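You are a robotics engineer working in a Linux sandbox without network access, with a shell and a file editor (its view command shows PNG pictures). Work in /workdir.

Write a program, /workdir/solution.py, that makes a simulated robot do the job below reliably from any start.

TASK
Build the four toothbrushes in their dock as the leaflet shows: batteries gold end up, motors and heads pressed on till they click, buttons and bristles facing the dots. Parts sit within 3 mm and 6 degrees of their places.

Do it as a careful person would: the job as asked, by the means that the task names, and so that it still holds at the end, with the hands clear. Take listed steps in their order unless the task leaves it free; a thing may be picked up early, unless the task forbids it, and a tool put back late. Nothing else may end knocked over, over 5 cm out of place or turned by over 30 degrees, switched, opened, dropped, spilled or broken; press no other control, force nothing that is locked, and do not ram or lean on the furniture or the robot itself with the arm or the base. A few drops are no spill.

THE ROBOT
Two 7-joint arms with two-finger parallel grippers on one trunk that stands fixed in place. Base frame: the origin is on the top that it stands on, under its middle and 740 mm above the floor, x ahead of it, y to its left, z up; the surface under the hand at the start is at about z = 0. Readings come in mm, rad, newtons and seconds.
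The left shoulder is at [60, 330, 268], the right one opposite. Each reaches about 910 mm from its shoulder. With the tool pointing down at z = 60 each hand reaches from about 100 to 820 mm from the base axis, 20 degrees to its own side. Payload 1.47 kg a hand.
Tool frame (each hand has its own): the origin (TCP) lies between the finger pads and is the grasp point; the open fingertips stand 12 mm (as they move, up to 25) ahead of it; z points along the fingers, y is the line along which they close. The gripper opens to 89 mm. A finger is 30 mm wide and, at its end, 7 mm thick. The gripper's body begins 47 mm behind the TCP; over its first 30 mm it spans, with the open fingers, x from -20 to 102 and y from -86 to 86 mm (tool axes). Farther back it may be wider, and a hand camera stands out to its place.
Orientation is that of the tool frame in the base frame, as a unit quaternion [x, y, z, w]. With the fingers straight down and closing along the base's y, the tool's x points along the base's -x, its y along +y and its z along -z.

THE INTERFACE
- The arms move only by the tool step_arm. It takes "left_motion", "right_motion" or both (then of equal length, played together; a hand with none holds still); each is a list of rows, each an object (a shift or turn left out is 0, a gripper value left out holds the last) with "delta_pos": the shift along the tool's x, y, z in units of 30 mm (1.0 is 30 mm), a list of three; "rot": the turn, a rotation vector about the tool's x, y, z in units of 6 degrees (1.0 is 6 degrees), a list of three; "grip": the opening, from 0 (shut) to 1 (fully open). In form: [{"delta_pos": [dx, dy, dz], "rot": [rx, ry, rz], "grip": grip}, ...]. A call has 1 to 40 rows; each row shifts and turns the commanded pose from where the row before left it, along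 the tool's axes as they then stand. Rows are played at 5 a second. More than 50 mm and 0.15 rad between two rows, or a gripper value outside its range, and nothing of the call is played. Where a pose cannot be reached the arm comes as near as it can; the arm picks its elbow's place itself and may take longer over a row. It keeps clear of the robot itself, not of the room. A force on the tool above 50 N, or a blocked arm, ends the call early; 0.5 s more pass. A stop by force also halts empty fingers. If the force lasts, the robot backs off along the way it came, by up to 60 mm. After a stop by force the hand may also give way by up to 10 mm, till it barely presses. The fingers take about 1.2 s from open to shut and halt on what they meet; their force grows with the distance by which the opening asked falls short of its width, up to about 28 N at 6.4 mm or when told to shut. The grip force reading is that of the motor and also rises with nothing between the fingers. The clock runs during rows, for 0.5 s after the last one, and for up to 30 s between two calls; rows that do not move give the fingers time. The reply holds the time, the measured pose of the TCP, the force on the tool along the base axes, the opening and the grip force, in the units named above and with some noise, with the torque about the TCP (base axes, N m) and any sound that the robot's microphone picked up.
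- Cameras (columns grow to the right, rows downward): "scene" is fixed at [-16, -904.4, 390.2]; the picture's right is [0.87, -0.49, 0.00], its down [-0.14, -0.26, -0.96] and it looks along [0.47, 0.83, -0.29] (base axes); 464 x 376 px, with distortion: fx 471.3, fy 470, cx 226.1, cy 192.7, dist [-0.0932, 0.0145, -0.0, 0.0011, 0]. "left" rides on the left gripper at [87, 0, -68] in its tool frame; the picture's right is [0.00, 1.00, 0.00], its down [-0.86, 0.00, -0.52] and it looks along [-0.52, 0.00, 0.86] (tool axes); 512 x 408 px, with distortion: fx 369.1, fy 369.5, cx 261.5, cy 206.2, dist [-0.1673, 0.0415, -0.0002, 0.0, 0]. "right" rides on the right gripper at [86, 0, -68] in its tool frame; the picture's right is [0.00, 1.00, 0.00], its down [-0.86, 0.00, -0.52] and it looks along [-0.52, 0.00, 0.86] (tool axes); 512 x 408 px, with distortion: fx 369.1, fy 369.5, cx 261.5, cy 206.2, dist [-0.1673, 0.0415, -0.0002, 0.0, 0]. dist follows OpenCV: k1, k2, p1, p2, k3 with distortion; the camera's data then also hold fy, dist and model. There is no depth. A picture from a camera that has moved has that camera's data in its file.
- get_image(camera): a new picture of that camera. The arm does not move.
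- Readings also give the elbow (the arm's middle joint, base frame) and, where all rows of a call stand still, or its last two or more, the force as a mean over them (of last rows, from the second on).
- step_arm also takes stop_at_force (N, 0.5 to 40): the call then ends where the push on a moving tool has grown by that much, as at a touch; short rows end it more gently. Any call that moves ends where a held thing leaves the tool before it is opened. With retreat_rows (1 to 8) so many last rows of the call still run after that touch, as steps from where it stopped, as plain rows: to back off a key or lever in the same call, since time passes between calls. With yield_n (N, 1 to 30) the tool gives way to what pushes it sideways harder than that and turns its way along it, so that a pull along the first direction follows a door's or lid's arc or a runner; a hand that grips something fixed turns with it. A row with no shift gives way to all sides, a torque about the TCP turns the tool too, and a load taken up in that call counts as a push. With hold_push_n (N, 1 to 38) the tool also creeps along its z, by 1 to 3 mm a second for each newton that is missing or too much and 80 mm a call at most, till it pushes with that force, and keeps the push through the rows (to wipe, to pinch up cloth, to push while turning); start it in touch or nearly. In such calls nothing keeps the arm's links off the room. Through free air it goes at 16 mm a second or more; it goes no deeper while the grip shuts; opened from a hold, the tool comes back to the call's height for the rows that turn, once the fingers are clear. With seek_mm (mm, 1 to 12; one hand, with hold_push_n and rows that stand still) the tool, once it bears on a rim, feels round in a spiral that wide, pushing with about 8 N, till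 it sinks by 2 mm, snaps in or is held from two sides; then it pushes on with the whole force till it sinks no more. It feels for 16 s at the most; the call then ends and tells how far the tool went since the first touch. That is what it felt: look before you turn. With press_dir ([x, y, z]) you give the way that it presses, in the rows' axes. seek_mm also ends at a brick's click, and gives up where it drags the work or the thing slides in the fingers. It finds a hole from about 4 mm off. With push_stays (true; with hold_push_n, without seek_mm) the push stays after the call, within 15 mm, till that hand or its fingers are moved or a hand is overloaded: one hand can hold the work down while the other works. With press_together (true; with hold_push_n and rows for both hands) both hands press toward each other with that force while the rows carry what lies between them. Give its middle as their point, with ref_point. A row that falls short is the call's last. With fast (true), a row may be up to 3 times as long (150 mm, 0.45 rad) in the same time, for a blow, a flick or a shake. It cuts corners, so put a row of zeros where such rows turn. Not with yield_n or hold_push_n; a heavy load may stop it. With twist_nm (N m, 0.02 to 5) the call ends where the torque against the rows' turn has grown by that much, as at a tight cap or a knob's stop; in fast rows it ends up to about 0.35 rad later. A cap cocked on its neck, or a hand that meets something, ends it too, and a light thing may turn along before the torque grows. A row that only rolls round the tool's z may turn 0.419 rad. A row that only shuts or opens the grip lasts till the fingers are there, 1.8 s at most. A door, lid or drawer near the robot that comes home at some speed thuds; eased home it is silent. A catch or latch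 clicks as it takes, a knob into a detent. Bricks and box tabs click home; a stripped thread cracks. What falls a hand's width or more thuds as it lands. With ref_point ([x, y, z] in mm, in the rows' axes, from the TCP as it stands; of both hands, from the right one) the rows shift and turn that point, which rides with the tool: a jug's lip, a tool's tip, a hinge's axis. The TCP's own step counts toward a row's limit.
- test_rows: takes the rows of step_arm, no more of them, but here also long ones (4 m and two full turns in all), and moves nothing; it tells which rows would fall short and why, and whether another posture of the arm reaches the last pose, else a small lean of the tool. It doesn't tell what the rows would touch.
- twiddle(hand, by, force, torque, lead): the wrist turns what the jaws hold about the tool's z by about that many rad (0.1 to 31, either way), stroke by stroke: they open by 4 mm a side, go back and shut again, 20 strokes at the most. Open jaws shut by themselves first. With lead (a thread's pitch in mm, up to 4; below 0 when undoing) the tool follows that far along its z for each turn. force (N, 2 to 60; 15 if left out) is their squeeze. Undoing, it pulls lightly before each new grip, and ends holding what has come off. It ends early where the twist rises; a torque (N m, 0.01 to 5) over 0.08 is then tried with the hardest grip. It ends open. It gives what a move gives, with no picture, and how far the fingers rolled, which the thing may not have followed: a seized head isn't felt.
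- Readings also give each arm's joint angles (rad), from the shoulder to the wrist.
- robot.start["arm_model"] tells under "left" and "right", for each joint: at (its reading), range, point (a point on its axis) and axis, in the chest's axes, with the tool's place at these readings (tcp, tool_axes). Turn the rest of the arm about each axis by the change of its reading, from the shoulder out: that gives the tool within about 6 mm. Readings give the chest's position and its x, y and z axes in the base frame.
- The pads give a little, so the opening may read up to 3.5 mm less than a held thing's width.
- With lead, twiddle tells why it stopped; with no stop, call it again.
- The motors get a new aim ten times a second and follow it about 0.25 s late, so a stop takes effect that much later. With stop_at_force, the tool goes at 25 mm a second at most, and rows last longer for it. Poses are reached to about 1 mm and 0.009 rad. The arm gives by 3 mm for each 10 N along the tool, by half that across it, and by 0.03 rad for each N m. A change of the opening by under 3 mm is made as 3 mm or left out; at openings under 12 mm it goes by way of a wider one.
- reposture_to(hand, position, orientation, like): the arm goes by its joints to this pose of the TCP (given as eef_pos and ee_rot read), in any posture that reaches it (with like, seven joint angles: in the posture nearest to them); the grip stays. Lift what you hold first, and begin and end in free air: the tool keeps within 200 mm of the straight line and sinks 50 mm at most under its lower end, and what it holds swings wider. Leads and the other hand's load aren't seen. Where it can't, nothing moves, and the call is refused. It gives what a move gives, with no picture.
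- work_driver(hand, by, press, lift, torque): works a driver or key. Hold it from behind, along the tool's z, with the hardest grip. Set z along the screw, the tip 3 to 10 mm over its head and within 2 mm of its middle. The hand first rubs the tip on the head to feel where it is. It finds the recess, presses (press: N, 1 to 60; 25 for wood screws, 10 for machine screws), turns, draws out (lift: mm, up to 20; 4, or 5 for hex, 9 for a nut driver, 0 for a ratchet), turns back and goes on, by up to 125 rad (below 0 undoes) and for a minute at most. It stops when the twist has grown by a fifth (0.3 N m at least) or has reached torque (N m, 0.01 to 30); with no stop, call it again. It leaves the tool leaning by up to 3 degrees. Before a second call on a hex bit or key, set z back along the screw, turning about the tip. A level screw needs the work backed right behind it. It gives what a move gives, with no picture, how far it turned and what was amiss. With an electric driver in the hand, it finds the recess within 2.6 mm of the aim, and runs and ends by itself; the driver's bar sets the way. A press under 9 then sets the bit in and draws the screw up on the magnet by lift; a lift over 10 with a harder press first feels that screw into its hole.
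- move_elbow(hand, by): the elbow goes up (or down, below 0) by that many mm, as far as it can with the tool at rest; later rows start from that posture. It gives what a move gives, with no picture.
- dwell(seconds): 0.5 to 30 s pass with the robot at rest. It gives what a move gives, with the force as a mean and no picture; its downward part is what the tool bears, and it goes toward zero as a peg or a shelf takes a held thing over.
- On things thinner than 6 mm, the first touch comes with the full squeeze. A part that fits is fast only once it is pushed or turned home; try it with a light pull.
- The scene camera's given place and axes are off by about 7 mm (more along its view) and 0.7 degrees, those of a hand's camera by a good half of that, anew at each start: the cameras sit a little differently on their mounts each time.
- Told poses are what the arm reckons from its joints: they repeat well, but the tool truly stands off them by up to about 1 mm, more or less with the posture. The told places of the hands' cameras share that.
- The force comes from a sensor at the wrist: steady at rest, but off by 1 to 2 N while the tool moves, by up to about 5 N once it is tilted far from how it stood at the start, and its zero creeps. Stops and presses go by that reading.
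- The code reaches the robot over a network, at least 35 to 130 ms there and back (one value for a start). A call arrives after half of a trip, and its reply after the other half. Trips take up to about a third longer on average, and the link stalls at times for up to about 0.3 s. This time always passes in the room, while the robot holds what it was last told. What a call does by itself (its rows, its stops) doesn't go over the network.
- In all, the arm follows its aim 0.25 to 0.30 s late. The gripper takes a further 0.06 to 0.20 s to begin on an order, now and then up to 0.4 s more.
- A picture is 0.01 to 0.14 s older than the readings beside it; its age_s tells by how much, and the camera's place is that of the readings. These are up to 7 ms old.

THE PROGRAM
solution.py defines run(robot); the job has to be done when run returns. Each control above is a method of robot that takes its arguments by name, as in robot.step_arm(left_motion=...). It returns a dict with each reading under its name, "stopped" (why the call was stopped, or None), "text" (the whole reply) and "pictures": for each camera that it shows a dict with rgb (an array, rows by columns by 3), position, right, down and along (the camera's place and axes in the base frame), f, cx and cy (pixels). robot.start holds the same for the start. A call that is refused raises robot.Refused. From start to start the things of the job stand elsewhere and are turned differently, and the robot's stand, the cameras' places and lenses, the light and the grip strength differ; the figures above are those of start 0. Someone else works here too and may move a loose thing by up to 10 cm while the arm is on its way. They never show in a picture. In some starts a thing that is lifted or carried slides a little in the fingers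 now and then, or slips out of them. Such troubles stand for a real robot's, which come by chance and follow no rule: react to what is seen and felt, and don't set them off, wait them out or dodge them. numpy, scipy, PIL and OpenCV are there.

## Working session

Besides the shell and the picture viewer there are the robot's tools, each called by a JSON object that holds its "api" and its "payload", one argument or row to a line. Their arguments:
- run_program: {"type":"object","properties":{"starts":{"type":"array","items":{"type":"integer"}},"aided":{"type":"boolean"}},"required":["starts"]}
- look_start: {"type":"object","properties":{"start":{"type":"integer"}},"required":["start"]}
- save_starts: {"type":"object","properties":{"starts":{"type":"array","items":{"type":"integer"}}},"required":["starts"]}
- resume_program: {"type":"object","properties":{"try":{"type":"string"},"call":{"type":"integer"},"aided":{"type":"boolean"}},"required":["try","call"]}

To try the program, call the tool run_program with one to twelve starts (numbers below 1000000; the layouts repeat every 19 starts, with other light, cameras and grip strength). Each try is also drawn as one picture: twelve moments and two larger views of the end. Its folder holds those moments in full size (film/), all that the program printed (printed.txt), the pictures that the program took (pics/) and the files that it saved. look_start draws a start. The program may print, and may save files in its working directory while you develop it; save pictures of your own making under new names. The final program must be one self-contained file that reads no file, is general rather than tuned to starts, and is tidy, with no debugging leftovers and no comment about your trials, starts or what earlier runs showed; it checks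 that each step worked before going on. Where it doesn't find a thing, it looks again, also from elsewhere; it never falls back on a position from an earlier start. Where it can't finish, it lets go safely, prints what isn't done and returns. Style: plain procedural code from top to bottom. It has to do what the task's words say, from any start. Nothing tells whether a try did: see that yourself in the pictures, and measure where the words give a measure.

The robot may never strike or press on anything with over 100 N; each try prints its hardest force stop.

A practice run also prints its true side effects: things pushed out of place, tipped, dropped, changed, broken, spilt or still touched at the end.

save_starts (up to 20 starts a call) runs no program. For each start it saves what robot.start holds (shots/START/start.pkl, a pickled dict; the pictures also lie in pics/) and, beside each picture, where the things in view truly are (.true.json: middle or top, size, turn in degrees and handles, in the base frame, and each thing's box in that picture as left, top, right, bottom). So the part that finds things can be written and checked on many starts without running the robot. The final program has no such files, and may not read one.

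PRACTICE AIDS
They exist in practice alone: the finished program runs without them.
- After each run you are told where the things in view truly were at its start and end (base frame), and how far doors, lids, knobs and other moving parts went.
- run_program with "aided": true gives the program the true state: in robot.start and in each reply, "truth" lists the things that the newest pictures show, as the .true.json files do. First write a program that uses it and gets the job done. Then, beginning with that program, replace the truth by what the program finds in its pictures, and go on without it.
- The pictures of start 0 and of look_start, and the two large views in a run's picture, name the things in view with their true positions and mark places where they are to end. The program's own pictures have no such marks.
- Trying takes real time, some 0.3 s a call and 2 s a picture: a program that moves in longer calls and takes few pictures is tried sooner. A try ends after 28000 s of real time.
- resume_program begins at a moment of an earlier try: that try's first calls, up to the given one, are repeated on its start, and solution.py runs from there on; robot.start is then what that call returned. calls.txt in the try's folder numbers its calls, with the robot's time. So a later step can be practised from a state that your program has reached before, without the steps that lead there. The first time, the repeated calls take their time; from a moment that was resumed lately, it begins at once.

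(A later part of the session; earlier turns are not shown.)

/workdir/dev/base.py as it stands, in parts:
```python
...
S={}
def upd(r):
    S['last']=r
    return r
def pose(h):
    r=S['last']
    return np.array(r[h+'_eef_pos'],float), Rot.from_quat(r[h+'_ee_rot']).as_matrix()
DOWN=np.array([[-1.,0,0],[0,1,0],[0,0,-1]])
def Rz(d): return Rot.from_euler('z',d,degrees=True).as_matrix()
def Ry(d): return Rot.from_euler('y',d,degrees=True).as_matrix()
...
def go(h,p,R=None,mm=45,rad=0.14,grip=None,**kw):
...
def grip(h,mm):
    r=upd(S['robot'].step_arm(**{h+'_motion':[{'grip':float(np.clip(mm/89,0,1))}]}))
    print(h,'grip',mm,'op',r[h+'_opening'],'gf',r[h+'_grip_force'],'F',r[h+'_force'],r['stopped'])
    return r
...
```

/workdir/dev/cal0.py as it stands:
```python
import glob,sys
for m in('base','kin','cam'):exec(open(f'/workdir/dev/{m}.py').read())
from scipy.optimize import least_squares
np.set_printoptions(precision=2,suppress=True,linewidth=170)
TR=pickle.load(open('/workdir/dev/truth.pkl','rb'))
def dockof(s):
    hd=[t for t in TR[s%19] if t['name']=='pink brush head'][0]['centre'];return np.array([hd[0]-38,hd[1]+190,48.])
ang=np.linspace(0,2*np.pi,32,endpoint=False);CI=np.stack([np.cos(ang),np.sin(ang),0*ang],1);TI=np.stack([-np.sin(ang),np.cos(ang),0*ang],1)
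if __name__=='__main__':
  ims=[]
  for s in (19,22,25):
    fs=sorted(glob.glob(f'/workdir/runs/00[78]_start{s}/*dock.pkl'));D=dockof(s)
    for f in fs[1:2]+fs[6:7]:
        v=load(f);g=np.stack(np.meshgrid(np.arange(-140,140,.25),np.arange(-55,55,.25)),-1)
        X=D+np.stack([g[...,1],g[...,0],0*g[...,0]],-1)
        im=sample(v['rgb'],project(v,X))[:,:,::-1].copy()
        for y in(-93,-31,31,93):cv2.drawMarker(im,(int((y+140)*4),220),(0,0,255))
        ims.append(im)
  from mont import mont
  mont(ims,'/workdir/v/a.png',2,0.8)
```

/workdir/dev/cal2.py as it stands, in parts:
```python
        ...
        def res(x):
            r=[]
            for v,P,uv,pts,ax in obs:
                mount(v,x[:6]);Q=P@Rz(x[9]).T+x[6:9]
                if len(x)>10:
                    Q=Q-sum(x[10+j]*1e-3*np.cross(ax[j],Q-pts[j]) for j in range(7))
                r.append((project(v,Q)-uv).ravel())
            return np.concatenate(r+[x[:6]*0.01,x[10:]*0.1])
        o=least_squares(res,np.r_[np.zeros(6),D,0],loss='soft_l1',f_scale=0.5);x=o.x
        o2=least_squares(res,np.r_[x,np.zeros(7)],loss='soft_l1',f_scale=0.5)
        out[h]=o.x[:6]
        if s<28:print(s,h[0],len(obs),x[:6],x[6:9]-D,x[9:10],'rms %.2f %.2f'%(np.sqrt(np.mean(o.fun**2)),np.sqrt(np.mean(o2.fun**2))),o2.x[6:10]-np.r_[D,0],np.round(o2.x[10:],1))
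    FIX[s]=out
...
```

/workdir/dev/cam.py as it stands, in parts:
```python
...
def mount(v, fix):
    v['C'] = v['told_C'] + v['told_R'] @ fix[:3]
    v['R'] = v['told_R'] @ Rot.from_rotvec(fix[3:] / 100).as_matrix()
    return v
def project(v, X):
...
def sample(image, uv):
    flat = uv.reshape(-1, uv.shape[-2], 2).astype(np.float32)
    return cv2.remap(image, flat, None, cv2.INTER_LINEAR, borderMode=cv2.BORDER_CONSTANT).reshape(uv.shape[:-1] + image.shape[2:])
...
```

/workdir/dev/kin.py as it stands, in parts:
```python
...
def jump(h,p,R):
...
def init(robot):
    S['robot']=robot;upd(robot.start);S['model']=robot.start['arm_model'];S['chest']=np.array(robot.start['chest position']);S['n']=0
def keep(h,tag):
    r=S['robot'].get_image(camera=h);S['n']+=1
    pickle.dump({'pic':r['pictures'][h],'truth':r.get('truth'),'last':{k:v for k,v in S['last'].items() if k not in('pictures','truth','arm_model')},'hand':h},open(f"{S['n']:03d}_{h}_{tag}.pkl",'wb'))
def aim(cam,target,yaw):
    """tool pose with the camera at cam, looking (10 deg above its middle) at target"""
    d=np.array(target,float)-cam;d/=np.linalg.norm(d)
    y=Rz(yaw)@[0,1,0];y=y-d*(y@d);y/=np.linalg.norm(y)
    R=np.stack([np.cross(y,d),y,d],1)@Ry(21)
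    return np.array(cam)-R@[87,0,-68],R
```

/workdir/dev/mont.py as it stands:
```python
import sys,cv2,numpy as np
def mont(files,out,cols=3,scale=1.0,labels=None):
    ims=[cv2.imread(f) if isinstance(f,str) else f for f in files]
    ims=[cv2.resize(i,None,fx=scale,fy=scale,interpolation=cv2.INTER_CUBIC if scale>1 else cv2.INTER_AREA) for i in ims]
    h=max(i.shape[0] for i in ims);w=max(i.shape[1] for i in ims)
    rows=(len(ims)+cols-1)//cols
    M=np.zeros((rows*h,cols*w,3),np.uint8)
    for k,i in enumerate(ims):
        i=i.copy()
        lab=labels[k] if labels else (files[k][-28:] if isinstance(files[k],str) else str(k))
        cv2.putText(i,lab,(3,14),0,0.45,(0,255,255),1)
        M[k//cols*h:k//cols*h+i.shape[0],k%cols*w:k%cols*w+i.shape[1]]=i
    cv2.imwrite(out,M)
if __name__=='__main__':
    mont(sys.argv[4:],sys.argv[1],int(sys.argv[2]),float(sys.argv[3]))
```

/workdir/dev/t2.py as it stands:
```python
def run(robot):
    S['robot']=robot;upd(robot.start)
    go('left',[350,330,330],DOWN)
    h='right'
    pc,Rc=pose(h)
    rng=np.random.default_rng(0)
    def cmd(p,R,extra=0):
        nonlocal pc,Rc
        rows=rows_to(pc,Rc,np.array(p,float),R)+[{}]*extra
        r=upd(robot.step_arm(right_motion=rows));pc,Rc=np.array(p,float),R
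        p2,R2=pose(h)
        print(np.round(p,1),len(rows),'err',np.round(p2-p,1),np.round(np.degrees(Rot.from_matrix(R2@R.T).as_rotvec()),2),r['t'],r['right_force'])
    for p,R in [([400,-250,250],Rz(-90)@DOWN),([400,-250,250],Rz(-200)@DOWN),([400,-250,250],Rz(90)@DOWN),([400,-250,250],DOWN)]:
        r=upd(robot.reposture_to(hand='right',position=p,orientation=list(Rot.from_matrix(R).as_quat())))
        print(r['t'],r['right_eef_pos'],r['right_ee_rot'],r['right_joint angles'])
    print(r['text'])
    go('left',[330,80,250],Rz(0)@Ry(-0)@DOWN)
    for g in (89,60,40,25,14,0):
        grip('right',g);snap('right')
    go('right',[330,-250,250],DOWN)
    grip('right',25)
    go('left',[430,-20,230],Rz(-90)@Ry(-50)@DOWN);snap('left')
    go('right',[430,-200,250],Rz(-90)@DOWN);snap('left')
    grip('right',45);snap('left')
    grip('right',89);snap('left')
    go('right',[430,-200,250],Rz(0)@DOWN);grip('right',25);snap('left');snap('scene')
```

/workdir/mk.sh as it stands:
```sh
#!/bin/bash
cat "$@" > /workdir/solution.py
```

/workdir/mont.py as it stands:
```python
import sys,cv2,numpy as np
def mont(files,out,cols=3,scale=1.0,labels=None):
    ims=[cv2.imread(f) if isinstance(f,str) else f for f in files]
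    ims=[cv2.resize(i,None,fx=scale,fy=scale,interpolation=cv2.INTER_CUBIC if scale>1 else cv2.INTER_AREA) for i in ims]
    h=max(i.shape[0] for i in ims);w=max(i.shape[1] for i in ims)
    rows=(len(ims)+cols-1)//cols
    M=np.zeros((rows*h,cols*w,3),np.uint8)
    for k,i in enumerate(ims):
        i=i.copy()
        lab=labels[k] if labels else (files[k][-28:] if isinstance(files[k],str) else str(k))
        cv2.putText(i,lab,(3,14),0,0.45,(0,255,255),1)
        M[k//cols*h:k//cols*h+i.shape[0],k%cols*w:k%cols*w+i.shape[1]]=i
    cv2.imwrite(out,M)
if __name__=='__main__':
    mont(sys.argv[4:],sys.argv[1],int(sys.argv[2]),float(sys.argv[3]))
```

```bash
cd /workdir; cat > dev/cal3.py <<'E'
src=open('/workdir/dev/cal2.py').read()
src=src.replace("        if s<28:print","        fing(s,h,V,x,o2.x)\n        if 0:print").replace("out[h]=o.x[:6]","out[h]=o2.x[:6];out[h+'q']=o2.x[10:]").replace("x[10:]*0.1]","x[10:]*0.2]")
OUT=[];IMS=[]
def fing(s,h,V,xa,xb):
    bright=np.sort([v['lab'][...,0] for v in V],0)[-3]
    Rs=[];Cs=[]
    for v in V:
        l=v['d']['last'];Rt=Rot.from_quat(l[h+'_ee_rot']).as_matrix()
        Rs.append(Rt.T@v['told_R']);Cs.append(Rt.T@(v['told_C']-l[h+'_eef_pos']))
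    w=dict(V[0]);w['told_R']=Rot.from_matrix(Rs).mean().as_matrix();w['told_C']=np.mean(Cs,0)
    row=[]
    for x in(np.zeros(6),xa,xb):
        mount(w,x[:6]);r=[]
        for sg in(-1,1):
            g=np.stack(np.meshgrid(np.arange(25,65,.1),np.arange(-25,25,.1)),-1)
            X=np.stack([0*g[...,0]+15,sg*g[...,0],g[...,1]],-1)
            im=sample(bright,project(w,X));m=im<0.5*(np.median(im[-40:])+12)
            top=np.flatnonzero(m.sum(1)>30).max();ys=np.flatnonzero(m[top-40])
            r+=[top*.1-25,25+ys.max()*.1]
            if x is xb and len(IMS)<6:IMS.append(cv2.cvtColor(np.clip(im*5,0,255).astype(np.uint8),cv2.COLOR_GRAY2BGR))
        row.append([(r[0]+r[2])/2,(r[0]-r[2]),(r[1]+r[3])/2,(r[3]-r[1])/2])
    OUT.append(row)
    if s==19:print(w['told_C'],np.std(Cs,0),Rot.from_matrix(w['told_R']).as_euler('zyx',degrees=True))
exec(src)
OUT=np.array(OUT);print('tipz, dz, outer y, y centre');print(OUT.mean(0));print(OUT.std(0));print(np.abs(OUT-np.median(OUT,0)).max(0))
from mont import mont
mont(IMS,'/workdir/v/a.png',6,0.7)
E
python3 dev/cal3.py
```

```text
[ 86.15   0.07 -67.32] [0.46 0.58 0.38] [ 89.96 -31.15  -0.04]
[ 86.07   0.44 -67.76] [0.43 0.67 0.27] [ 90.06 -31.15   0.03]
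tipz, dz, outer y, y centre
[[11.29  0.1  51.49 -0.09]
 [10.74  0.03 51.87  0.21]
 [10.87  0.05 51.88  0.18]]
[[4.15 0.64 2.34 2.9 ]
 [0.68 0.36 0.3  0.45]
 [0.7  0.29 0.31 0.46]]
[[8.82 1.9  4.67 7.35]
 [1.58 0.9  0.6  0.97]
 [1.5  0.8  0.67 0.95]]
```

View /workdir/v/a.png

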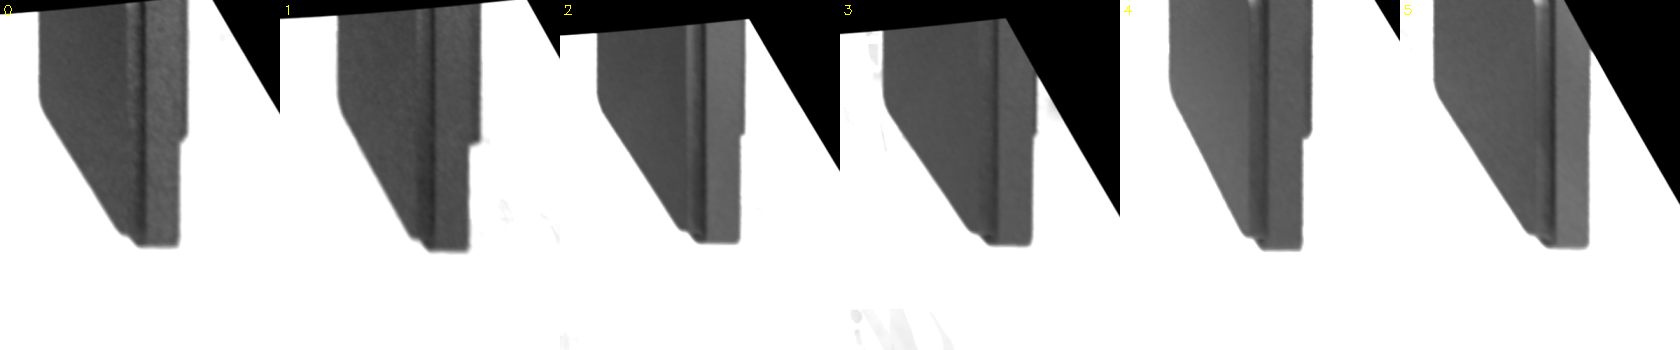

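```bash
cd /workdir
cat > dev/t4.py <<'E'
import sys
def see(h,tag):
    upd(S['robot'].dwell(seconds=0.5));keep(h,tag)
def run(robot):
    sys.stdout=open('log.txt','w')
    init(robot)
    D=np.array([322,-30,48.])
    go('left',pose('left')[0]*[1,1,0]+[0,0,360]);go('right',pose('right')[0]*[1,1,0]+[0,0,360])
    jump('left',[300,430,380],Rz(30)@DOWN)
    for h,s in(('right',-1),('left',1)):
        p,R=aim(D+[-20,s*80,380],D+[-110,s*80,-48],0)
        if jump(h,p,R): see(h,'survey')
        for off,yaw in (((-130,0,200),0),((0,s*60,230),s*10),((0,s*110,230),s*90),((40,0,230),s*180),((0,-s*90,230),s*235)):
            p,R=aim(D+off,D,yaw)
            if jump(h,p,R): see(h,'dock')
        if h=='right':
            jump(h,[380,-200,300],DOWN)
            for tg,off,yaw in [((360,-220,55),(-130,0,90),0),((360,-220,55),(0,130,110),-90),((360,-220,55),(130,0,90),180),((459,-131,25),(0,0,170),-45),((483,-279,25),(0,0,170),-45),((235,-234,17),(90,0,120),180),((235,-234,17),(0,0,165),180)]:
                p,R=aim(np.add(tg,off),tg,yaw)
                jump(h,p+[0,0,120],R);go(h,p,R);see(h,'close');go(h,p+[0,0,120],R)
        else:
            jump(h,[380,200,300],DOWN)
            for tg,off,yaw in [((245,164,37),(0,-130,100),90),((317,284,37),(-120,0,110),0),((368,240,51),(130,0,110),180),((368,240,90),(0,0,160),90)]:
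                p,R=aim(np.add(tg,off),tg,yaw)
                jump(h,p+[0,0,120],R);go(h,p,R);see(h,'close');go(h,p+[0,0,120],R)
        jump(h,[300,s*430,380],Rz(30*s)@DOWN)
    p,R=aim([380,0,520],[380,0,200],90)
    jump('left',p,R)
    for RR in (Rz(90)@Ry(-90)@DOWN,Rz(90)@Ry(-90)@DOWN@Rz(90)):
        jump('right',[380,60,230],RR)
        for g in (89,40,20):
            grip('right',g);see('left','grip');keep('right','own')
E
./mk.sh dev/base.py dev/kin.py dev/t4.py
```

```text
(no output)
```

{"api": "run_program", "payload": {
  "starts": [0],
  "aided": true
}}

```text
start 0: the program ran to its end; ended at 173 s after 125 calls; force stops 0; side effects: none; picture: runs/009_start0/film.png
truly, at the start (base frame, mm): blue brush handle middle [473.0, 361.0, 51.0], turned 11.0 degrees; toothbrush battery middle [276.0, 158.0, 37.0], turned -45.0 degrees; yellow name ring middle [234.0, -310.0, 17.0], turned 172.0 degrees; pink brush handle middle [509.0, -49.0, 51.0], turned 148.0 degrees; toothbrush battery middle [313.0, 249.0, 37.0], turned -119.0 degrees; green name ring middle [305.0, -305.0, 17.0], turned 94.0 degrees; orange brush handle middle [368.0, 240.0, 51.0], turned 146.0 degrees; toothbrush battery middle [317.0, 284.0, 37.0], turned -90.0 degrees; purple name ring middle [211.0, -157.0, 17.0], turned 160.0 degrees; teal brush handle middle [353.0, 321.0, 51.0], turned -176.0 degrees; toothbrush battery middle [245.0, 164.0, 37.0], turned 81.0 degrees; red name ring middle [235.0, -234.0, 17.0], turned 25.0 degrees; blue brush motor middle [483.0, -279.0, 25.0], turned 50.0 degrees; blue brush head middle [360.0, -344.0, 50.0], turned -90.0 degrees; pink brush motor middle [434.0, -418.0, 25.0], turned 159.0 degrees; pink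 brush head middle [360.0, -220.0, 50.0], turned -90.0 degrees
truly, at the end (base frame, mm): blue brush handle middle [473.0, 361.0, 51.0], turned 11.0 degrees; toothbrush battery middle [276.0, 158.0, 37.0], turned -45.0 degrees; yellow name ring middle [234.0, -310.0, 17.0], turned 172.0 degrees; pink brush handle middle [509.0, -49.0, 51.0], turned 148.0 degrees; toothbrush battery middle [313.0, 249.0, 37.0], turned -119.0 degrees; green name ring middle [305.0, -305.0, 17.0], turned 94.0 degrees; orange brush handle middle [368.0, 240.0, 51.0], turned 146.0 degrees; toothbrush battery middle [317.0, 284.0, 37.0], turned -90.0 degrees; purple name ring middle [211.0, -157.0, 17.0], turned 160.0 degrees; teal brush handle middle [353.0, 321.0, 51.0], turned -176.0 degrees; toothbrush battery middle [245.0, 164.0, 37.0], turned 81.0 degrees; red name ring middle [235.0, -234.0, 17.0], turned 25.0 degrees; blue brush motor middle [483.0, -279.0, 25.0], turned 50.0 degrees; blue brush head middle [360.0, -344.0, 50.0], turned -90.0 degrees; pink brush motor middle [434.0, -418.0, 25.0], turned 159.0 degrees; pink brush head middle [360.0, -220.0, 50.0], turned -90.0 degrees
```

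```bash
cd /workdir && ls dev && ls runs && ls runs/009_start0 runs/009_start0/pics | head -80
```

```text
base.py
cal0.py
cal1.py
cal2.py
cal3.py
cam.py
dock.py
fix.pkl
kin.py
mktruth.py
mont.py
t1.py
t2.py
t3.py
t4.py
truth.pkl
002_start1
003_start0
004_start0
005_start0
006_start1
006_start5
007_start19
007_start20
007_start21
007_start22
007_start23
007_start24
007_start25
007_start26
007_start27
007_start28
008_start29
008_start30
008_start31
008_start32
008_start33
008_start34
008_start35
008_start36
008_start37
009_start0
runs/009_start0:
001_right_survey.pkl
002_right_dock.pkl
003_right_dock.pkl
004_right_dock.pkl
005_right_dock.pkl
006_right_dock.pkl
007_right_close.pkl
008_right_close.pkl
009_right_close.pkl
010_right_close.pkl
011_right_close.pkl
012_right_close.pkl
013_right_close.pkl
014_left_survey.pkl
015_left_dock.pkl
016_left_dock.pkl
017_left_dock.pkl
018_left_dock.pkl
019_left_dock.pkl
020_left_close.pkl
021_left_close.pkl
022_left_close.pkl
023_left_close.pkl
024_left_grip.pkl
025_right_own.pkl
026_left_grip.pkl
027_right_own.pkl
028_left_grip.pkl
029_right_own.pkl
030_left_grip.pkl
031_right_own.pkl
032_left_grip.pkl
033_right_own.pkl
034_left_grip.pkl
035_right_own.pkl
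calls.txt
film
film.png
log.txt
pics
printed.txt
solution.py

runs/009_start0/pics:
000_left.json
000_left.png
000_right.json
000_right.png
000_scene.json
000_scene.png
007_right.json
007_right.png
010_right.json
010_right.png
014_right.json
014_right.png
017_right.json
017_right.png
021_right.json
021_right.png
024_right.json
024_right.png
031_right.json
031_right.png
037_right.json
037_right.png
043_right.json
043_right.png
049_right.json
049_right.png
055_right.json
055_right.png
062_right.json
062_right.png
068_right.json
068_right.png
074_left.json
074_left.png
078_left.json
```

```bash
cd /workdir && for f in base kin cam dock cal0 cal3 t4; do echo "#### $f"; cat dev/$f.py; done
```

```text
#### base
import numpy as np, cv2, pickle, time
from scipy.spatial.transform import Rotation as Rot
S={}
def upd(r):
    S['last']=r
    return r
def pose(h):
    r=S['last']
    return np.array(r[h+'_eef_pos'],float), Rot.from_quat(r[h+'_ee_rot']).as_matrix()
DOWN=np.array([[-1.,0,0],[0,1,0],[0,0,-1]])
def Rz(d): return Rot.from_euler('z',d,degrees=True).as_matrix()
def Ry(d): return Rot.from_euler('y',d,degrees=True).as_matrix()
def Rx(d): return Rot.from_euler('x',d,degrees=True).as_matrix()
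def rows_to(p0,R0,p1,R1,mm=45,rad=0.14,grip=None):
    rv=Rot.from_matrix(R0.T@R1).as_rotvec()
    n=int(max(1,np.ceil(np.linalg.norm(p1-p0)/mm),np.ceil(np.linalg.norm(rv)/rad)))
    rows=[];R=R0
    for i in range(n):
        row={'delta_pos':list(map(float,R.T@(p1-p0)/n/30)),'rot':list(map(float,rv/n/np.radians(6)))}
        if grip is not None: row['grip']=grip
        rows.append(row);R=R@Rot.from_rotvec(rv/n).as_matrix()
    return rows
def go(h,p,R=None,mm=45,rad=0.14,grip=None,**kw):
    p0,R0=pose(h)
    if R is None:R=R0
    rows=rows_to(p0,R0,np.array(p,float),R,mm,rad,grip)
    for i in range(0,len(rows),40):
        r=upd(S['robot'].step_arm(**{h+'_motion':rows[i:i+40]},**kw))
        if r['stopped']: print('STOP',r['stopped']);break
    p2,R2=pose(h)
    print(h,'go',np.round(p,1),'err',np.round(p2-p,1),np.round(np.degrees(Rot.from_matrix(R2@R.T).as_rotvec()),1),'t',r['t'],'F',r[h+'_force'],'op',r[h+'_opening'],'q',r[h+'_joint angles'],list(r.get('pictures',{}).keys()))
    return r
def grip(h,mm):
    r=upd(S['robot'].step_arm(**{h+'_motion':[{'grip':float(np.clip(mm/89,0,1))}]}))
    print(h,'grip',mm,'op',r[h+'_opening'],'gf',r[h+'_grip_force'],'F',r[h+'_force'],r['stopped'])
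    return r
def snap(c,name=None):
    r=S['robot'].get_image(camera=c)
    if name: pickle.dump(r,open(name+'.pkl','wb'))
    return r
#### kin
def turn_about(axis, angle):
    k = np.cross(np.eye(3), axis / np.linalg.norm(axis))
    angle = np.asarray(angle, float)[..., None, None]
    return np.eye(3) + np.sin(angle) * k + (1 - np.cos(angle)) * (k @ k)
def forward(hand, q):
    m = S['model'][hand]
    R = np.tile(np.eye(3), (len(q), 1, 1)); t = np.tile(S['chest'], (len(q), 1))
    points, axes = [], []
    for j in range(7):
        p, a = np.array(m['point'][j]), np.array(m['axis'][j])
        points.append(R @ p + t); axes.append(R @ a)
        R = R @ turn_about(a, q[:, j] - m['at'][j])
        t = points[-1] - R @ p
    return R @ np.array(m['tcp']) + t, R @ np.array(m['tool_axes']).T, np.stack(points, 1), np.stack(axes, 1)
def solve(hand,q,p,R,free,n=30):
    q=q.copy()
    for _ in range(n):
        tp,tR,pts,ax=forward(hand,q)
        e=np.hstack([(p-tp)/300,Rot.from_matrix(R@tR.transpose(0,2,1)).as_rotvec()])
        J=np.concatenate([np.cross(ax,tp[:,None]-pts)/300,ax],2).transpose(0,2,1)*free
        d=(J.transpose(0,2,1)@np.linalg.solve(J@J.transpose(0,2,1)+1e-3*np.eye(6),e[...,None]))[...,0]
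        q+=d/np.maximum(1,np.abs(d).max(1,keepdims=True)/0.5)
    return q,np.linalg.norm(e,axis=1)
def postures(hand,p,R):
    m=S['model'][hand];sh=np.array(m['point'][0])+S['chest'];w=p-250*R[:,2]-sh
    q1=np.arctan2(w[1],w[0])*m['axis'][0][2]
    seeds=np.array([[q1-q3*0.7,-0.2,q3,2.1,q5,q6,0] for q3 in (0,-.5,.5,-1,1) for q5,q6 in ((0,1),(1.5,1),(-1.5,1),(0,-1),(3,1))])
    _,tR,_,ax=forward(hand,seeds)
    x=np.cross(np.cross(ax[:,6],R[:,0]),ax[:,6])
    seeds[:,6]=np.arctan2((np.cross(tR[:,:,0],x)*ax[:,6]).sum(1),(tR[:,:,0]*x).sum(1))
    q,e=solve(hand,seeds,p,R,np.array([1,1,0,1,1,1,1]))
    lim=np.array(m['range']);mid=lim.mean(1)
    q=(q-mid+np.pi)%(2*np.pi)-np.pi+mid
    margin=np.minimum(q-lim[:,0],lim[:,1]-q)
    cost=np.abs(q[:,2])+0.3*np.abs(q[:,4])+5*(np.maximum(0,0.35-margin)).sum(1)
    ok=(e<2e-3)&(margin.min(1)>0.03)
    return q[ok][np.argsort(cost[ok])]
def jump(h,p,R):
    p=np.array(p,float)
    for q in postures(h,p,R)[:4]:
        try:
            r=upd(S['robot'].reposture_to(hand=h,position=list(p),orientation=list(Rot.from_matrix(R).as_quat()),like=list(q)))
        except S['robot'].Refused as e:
            print('refused',p,e);continue
        p2,R2=pose(h)
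        print(h,'jump',np.round(p),'err',np.round(p2-p,1),'t',r['t'],'q',np.round(q,2),'dq',np.round(r[h+'_joint angles']-q,2),r['stopped'])
        return True
    print('no jump',p);return False
def init(robot):
    S['robot']=robot;upd(robot.start);S['model']=robot.start['arm_model'];S['chest']=np.array(robot.start['chest position']);S['n']=0
def keep(h,tag):
    r=S['robot'].get_image(camera=h);S['n']+=1
    pickle.dump({'pic':r['pictures'][h],'truth':r.get('truth'),'last':{k:v for k,v in S['last'].items() if k not in('pictures','truth','arm_model')},'hand':h},open(f"{S['n']:03d}_{h}_{tag}.pkl",'wb'))
def aim(cam,target,yaw):
    """tool pose with the camera at cam, looking (10 deg above its middle) at target"""
    d=np.array(target,float)-cam;d/=np.linalg.norm(d)
    y=Rz(yaw)@[0,1,0];y=y-d*(y@d);y/=np.linalg.norm(y)
    R=np.stack([np.cross(y,d),y,d],1)@Ry(21)
    return np.array(cam)-R@[87,0,-68],R
#### cam
def unit(v):
    v = np.asarray(v, float)
    return v / np.maximum(np.linalg.norm(v, axis=-1, keepdims=True), 1e-9)
def make_view(pic, hand, fix=np.zeros(6)):
    v = {'hand': hand, 'rgb': pic['rgb'], 'told_R': Rot.from_matrix(np.stack([pic['right'], pic['down'], pic['along']], 1)).as_matrix(),
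         'told_C': np.array(pic['position'], float), 'K': (pic['f'], pic['fy'], pic['cx'], pic['cy']), 'dist': np.array(pic['dist'], float)}
    v['lab'] = cv2.cvtColor(cv2.GaussianBlur(pic['rgb'].astype(np.float32) / 255, (0, 0), 0.6), cv2.COLOR_RGB2Lab)
    return mount(v, fix)
def mount(v, fix):
    v['C'] = v['told_C'] + v['told_R'] @ fix[:3]
    v['R'] = v['told_R'] @ Rot.from_rotvec(fix[3:] / 100).as_matrix()
    return v
def project(v, X):
    P = (X - v['C']) @ v['R']
    z = np.maximum(P[..., 2], 1e-3)
    x, y = np.clip(P[..., 0] / z, -1.5, 1.5), np.clip(P[..., 1] / z, -1.5, 1.5)
    k1, k2, p1, p2 = v['dist'][:4]
    r2 = x * x + y * y
    g = 1 + r2 * (k1 + k2 * r2)
    fx, fy, cx, cy = v['K']
    return np.stack([fx * (x * g + 2 * p1 * x * y + p2 * (r2 + 2 * x * x)) + cx, fy * (y * g + p1 * (r2 + 2 * y * y) + 2 * p2 * x * y) + cy], -1)
def rays(v, uv):
    fx, fy, cx, cy = v['K']
    K = np.array([[fx, 0, cx], [0, fy, cy], [0, 0, 1]])
    xy = cv2.undistortPointsIter(np.array(uv, float).reshape(-1, 1, 2), K, v['dist'], None, None, (cv2.TERM_CRITERIA_COUNT, 20, 0))[:, 0]
    return unit(np.c_[xy, np.ones(len(xy))] @ v['R'].T)
def on_plane(v,uv,z):
    d=rays(v,uv);return v['C']+d*((z-v['C'][2])/d[:,2])[:,None]
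def sample(image, uv):
    flat = uv.reshape(-1, uv.shape[-2], 2).astype(np.float32)
    return cv2.remap(image, flat, None, cv2.INTER_LINEAR, borderMode=cv2.BORDER_CONSTANT).reshape(uv.shape[:-1] + image.shape[2:])
def edge_offsets(v, X, T, reach):
    uv = project(v, X)
    t = unit(project(v, X + 0.1 * T) - uv)
    n = np.stack([t[:, 1], -t[:, 0]], 1)
    d = np.arange(-reach - 1.5, reach + 1.51, 0.5)
    line = uv[:, None] + d[None, :, None] * n[:, None]
    prof = sum(sample(v['lab'], line + k * t[:, None]) for k in (-1, 0, 1)) / 3
    g = np.linalg.norm(prof[:, 4:] - prof[:, :-4], axis=2)
    d = d[2:-2]
    peak = (g[:, 1:-1] >= g[:, 2:]) & (g[:, 1:-1] >= g[:, :-2])
    k = np.argmax(peak * g[:, 1:-1] * np.exp(-0.7 * (d[1:-1] / reach) ** 2), 1) + 1
    i = np.arange(len(X))
    a, b, c = g[i, k - 1], g[i, k], g[i, k + 1]
    off = d[k] + 0.25 * np.clip((c - a) / np.maximum(2 * b - a - c, 1e-6), -1, 1)
    h, w = v['lab'].shape[:2]
    inside = ((line > 1) & (line < [w - 2, h - 2])).all((1, 2))
    return uv + off[:, None] * n, n, b * peak.any(1) * inside
def load(f,fix=None):
    d=pickle.load(open(f,'rb'));v=make_view(d['pic'],d['hand'],np.zeros(6) if fix is None else fix[d['hand']]);v['d']=d;v['f']=f
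    return v
#### dock
HOLES = np.array([[0, 90., 0], [0, 30, 0], [0, -30, 0], [0, -90, 0]])
DOTS = HOLES - [34, 0, 0]
def circle(n):
    a = np.linspace(0, 2 * np.pi, n, endpoint=False)
    return np.stack([np.cos(a), np.sin(a), 0 * a], 1)
def match_dock(v, centre, span, yaws, heights, mm):
    """Best match of the dock's top in one picture: score, middle of the row of holes, yaw."""
    template = np.zeros((104, 270), np.float32)
    template[10:94, 10:260] = 1
    for hole, dot in zip(HOLES, DOTS):
        cv2.circle(template, (int(hole[1]) + 135, 60), 13, 0, -1)
        cv2.circle(template, (int(dot[1]) + 135, 26), 8, 0.6, -1)
    template = cv2.resize(template, None, fx=1 / mm, fy=1 / mm, interpolation=cv2.INTER_AREA)
    rows, cols = np.meshgrid(np.arange(-60 - span, 44 + span, mm), np.arange(-135 - span, 135 + span, mm), indexing='ij')
    grid = np.stack([rows, cols, 0 * rows], -1) + [(mm - 1) / 2, (mm - 1) / 2, 0]
    light = np.ascontiguousarray(v['lab'][..., 0])
    best = (-1, None, None)
    for yaw in yaws:
        for dz in heights:
            uv = project(v, grid @ Rz(yaw).T + centre + [0, 0, dz])
            flat = cv2.remap(light, uv.astype(np.float32), None, cv2.INTER_LINEAR, borderMode=cv2.BORDER_REPLICATE)
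            _, score, _, (j, i) = cv2.minMaxLoc(cv2.matchTemplate(flat, template, cv2.TM_CCOEFF_NORMED))
            if score > best[0]:
                best = (score, centre + Rz(yaw) @ [i * mm - span, j * mm - span, dz], yaw)
    return best
def dock_points(v, centre, yaw):
    """Centres of the holes and dots in one picture: dock frame points and their pixels."""
    ring = circle(32)
    found, pixels = [], []
    for spot, radius in [(p, 13.3) for p in HOLES] + [(p, 8.0) for p in DOTS]:
        middle = centre + Rz(yaw) @ spot
        for reach in (6, 3, 2):
            uv, _, strength = edge_offsets(v, middle + radius * ring, np.cross([0, 0, 1], ring), reach)
            radial = ((on_plane(v, uv, middle[2]) - middle) * ring).sum(1) - radius
            A, w = np.c_[ring[:, :2], np.ones(32)], (strength > 4) * 1.0
            for scale in (2, 1, 0.5, 0.3):
                x = np.linalg.lstsq(A * w[:, None], radial * w, rcond=None)[0]
                w = (strength > 4) / np.sqrt(1 + ((radial - A @ x) / scale) ** 4)
            middle, radius = middle + [x[0], x[1], 0], radius + x[2]
        if (w > 0.7).mean() > 0.8:
            found.append(spot)
            pixels.append(project(v, middle))
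            S.setdefault('rad',[]).append((spot[0],radius))
    return np.array(found), np.array(pixels)
#### cal0
import glob,sys
for m in('base','kin','cam'):exec(open(f'/workdir/dev/{m}.py').read())
from scipy.optimize import least_squares
np.set_printoptions(precision=2,suppress=True,linewidth=170)
TR=pickle.load(open('/workdir/dev/truth.pkl','rb'))
def dockof(s):
    hd=[t for t in TR[s%19] if t['name']=='pink brush head'][0]['centre'];return np.array([hd[0]-38,hd[1]+190,48.])
ang=np.linspace(0,2*np.pi,32,endpoint=False);CI=np.stack([np.cos(ang),np.sin(ang),0*ang],1);TI=np.stack([-np.sin(ang),np.cos(ang),0*ang],1)
if __name__=='__main__':
  ims=[]
  for s in (19,22,25):
    fs=sorted(glob.glob(f'/workdir/runs/00[78]_start{s}/*dock.pkl'));D=dockof(s)
    for f in fs[1:2]+fs[6:7]:
        v=load(f);g=np.stack(np.meshgrid(np.arange(-140,140,.25),np.arange(-55,55,.25)),-1)
        X=D+np.stack([g[...,1],g[...,0],0*g[...,0]],-1)
        im=sample(v['rgb'],project(v,X))[:,:,::-1].copy()
        for y in(-93,-31,31,93):cv2.drawMarker(im,(int((y+140)*4),220),(0,0,255))
        ims.append(im)
  from mont import mont
  mont(ims,'/workdir/v/a.png',2,0.8)
#### cal3
src=open('/workdir/dev/cal2.py').read()
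src=src.replace("        if s<28:print","        fing(s,h,V,x,o2.x)\n        if 0:print").replace("out[h]=o.x[:6]","out[h]=o2.x[:6];out[h+'q']=o2.x[10:]").replace("x[10:]*0.1]","x[10:]*0.2]")
OUT=[];IMS=[]
def fing(s,h,V,xa,xb):
    bright=np.sort([v['lab'][...,0] for v in V],0)[-3]
    Rs=[];Cs=[]
    for v in V:
        l=v['d']['last'];Rt=Rot.from_quat(l[h+'_ee_rot']).as_matrix()
        Rs.append(Rt.T@v['told_R']);Cs.append(Rt.T@(v['told_C']-l[h+'_eef_pos']))
    w=dict(V[0]);w['told_R']=Rot.from_matrix(Rs).mean().as_matrix();w['told_C']=np.mean(Cs,0)
    row=[]
    for x in(np.zeros(6),xa,xb):
        mount(w,x[:6]);r=[]
        for sg in(-1,1):
            g=np.stack(np.meshgrid(np.arange(25,65,.1),np.arange(-25,25,.1)),-1)
            X=np.stack([0*g[...,0]+15,sg*g[...,0],g[...,1]],-1)
            im=sample(bright,project(w,X));m=im<0.5*(np.median(im[-40:])+12)
            top=np.flatnonzero(m.sum(1)>30).max();ys=np.flatnonzero(m[top-40])
            r+=[top*.1-25,25+ys.max()*.1]
            if x is xb and len(IMS)<6:IMS.append(cv2.cvtColor(np.clip(im*5,0,255).astype(np.uint8),cv2.COLOR_GRAY2BGR))
        row.append([(r[0]+r[2])/2,(r[0]-r[2]),(r[1]+r[3])/2,(r[3]-r[1])/2])
    OUT.append(row)
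    if s==19:print(w['told_C'],np.std(Cs,0),Rot.from_matrix(w['told_R']).as_euler('zyx',degrees=True))
exec(src)
OUT=np.array(OUT);print('tipz, dz, outer y, y centre');print(OUT.mean(0));print(OUT.std(0));print(np.abs(OUT-np.median(OUT,0)).max(0))
from mont import mont
mont(IMS,'/workdir/v/a.png',6,0.7)
#### t4
import sys
def see(h,tag):
    upd(S['robot'].dwell(seconds=0.5));keep(h,tag)
def run(robot):
    sys.stdout=open('log.txt','w')
    init(robot)
    D=np.array([322,-30,48.])
    go('left',pose('left')[0]*[1,1,0]+[0,0,360]);go('right',pose('right')[0]*[1,1,0]+[0,0,360])
    jump('left',[300,430,380],Rz(30)@DOWN)
    for h,s in(('right',-1),('left',1)):
        p,R=aim(D+[-20,s*80,380],D+[-110,s*80,-48],0)
        if jump(h,p,R): see(h,'survey')
        for off,yaw in (((-130,0,200),0),((0,s*60,230),s*10),((0,s*110,230),s*90),((40,0,230),s*180),((0,-s*90,230),s*235)):
            p,R=aim(D+off,D,yaw)
            if jump(h,p,R): see(h,'dock')
        if h=='right':
            jump(h,[380,-200,300],DOWN)
            for tg,off,yaw in [((360,-220,55),(-130,0,90),0),((360,-220,55),(0,130,110),-90),((360,-220,55),(130,0,90),180),((459,-131,25),(0,0,170),-45),((483,-279,25),(0,0,170),-45),((235,-234,17),(90,0,120),180),((235,-234,17),(0,0,165),180)]:
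                p,R=aim(np.add(tg,off),tg,yaw)
                jump(h,p+[0,0,120],R);go(h,p,R);see(h,'close');go(h,p+[0,0,120],R)
        else:
            jump(h,[380,200,300],DOWN)
            for tg,off,yaw in [((245,164,37),(0,-130,100),90),((317,284,37),(-120,0,110),0),((368,240,51),(130,0,110),180),((368,240,90),(0,0,160),90)]:
                p,R=aim(np.add(tg,off),tg,yaw)
                jump(h,p+[0,0,120],R);go(h,p,R);see(h,'close');go(h,p+[0,0,120],R)
        jump(h,[300,s*430,380],Rz(30*s)@DOWN)
    p,R=aim([380,0,520],[380,0,200],90)
    jump('left',p,R)
    for RR in (Rz(90)@Ry(-90)@DOWN,Rz(90)@Ry(-90)@DOWN@Rz(90)):
        jump('right',[380,60,230],RR)
        for g in (89,40,20):
            grip('right',g);see('left','grip');keep('right','own')
```

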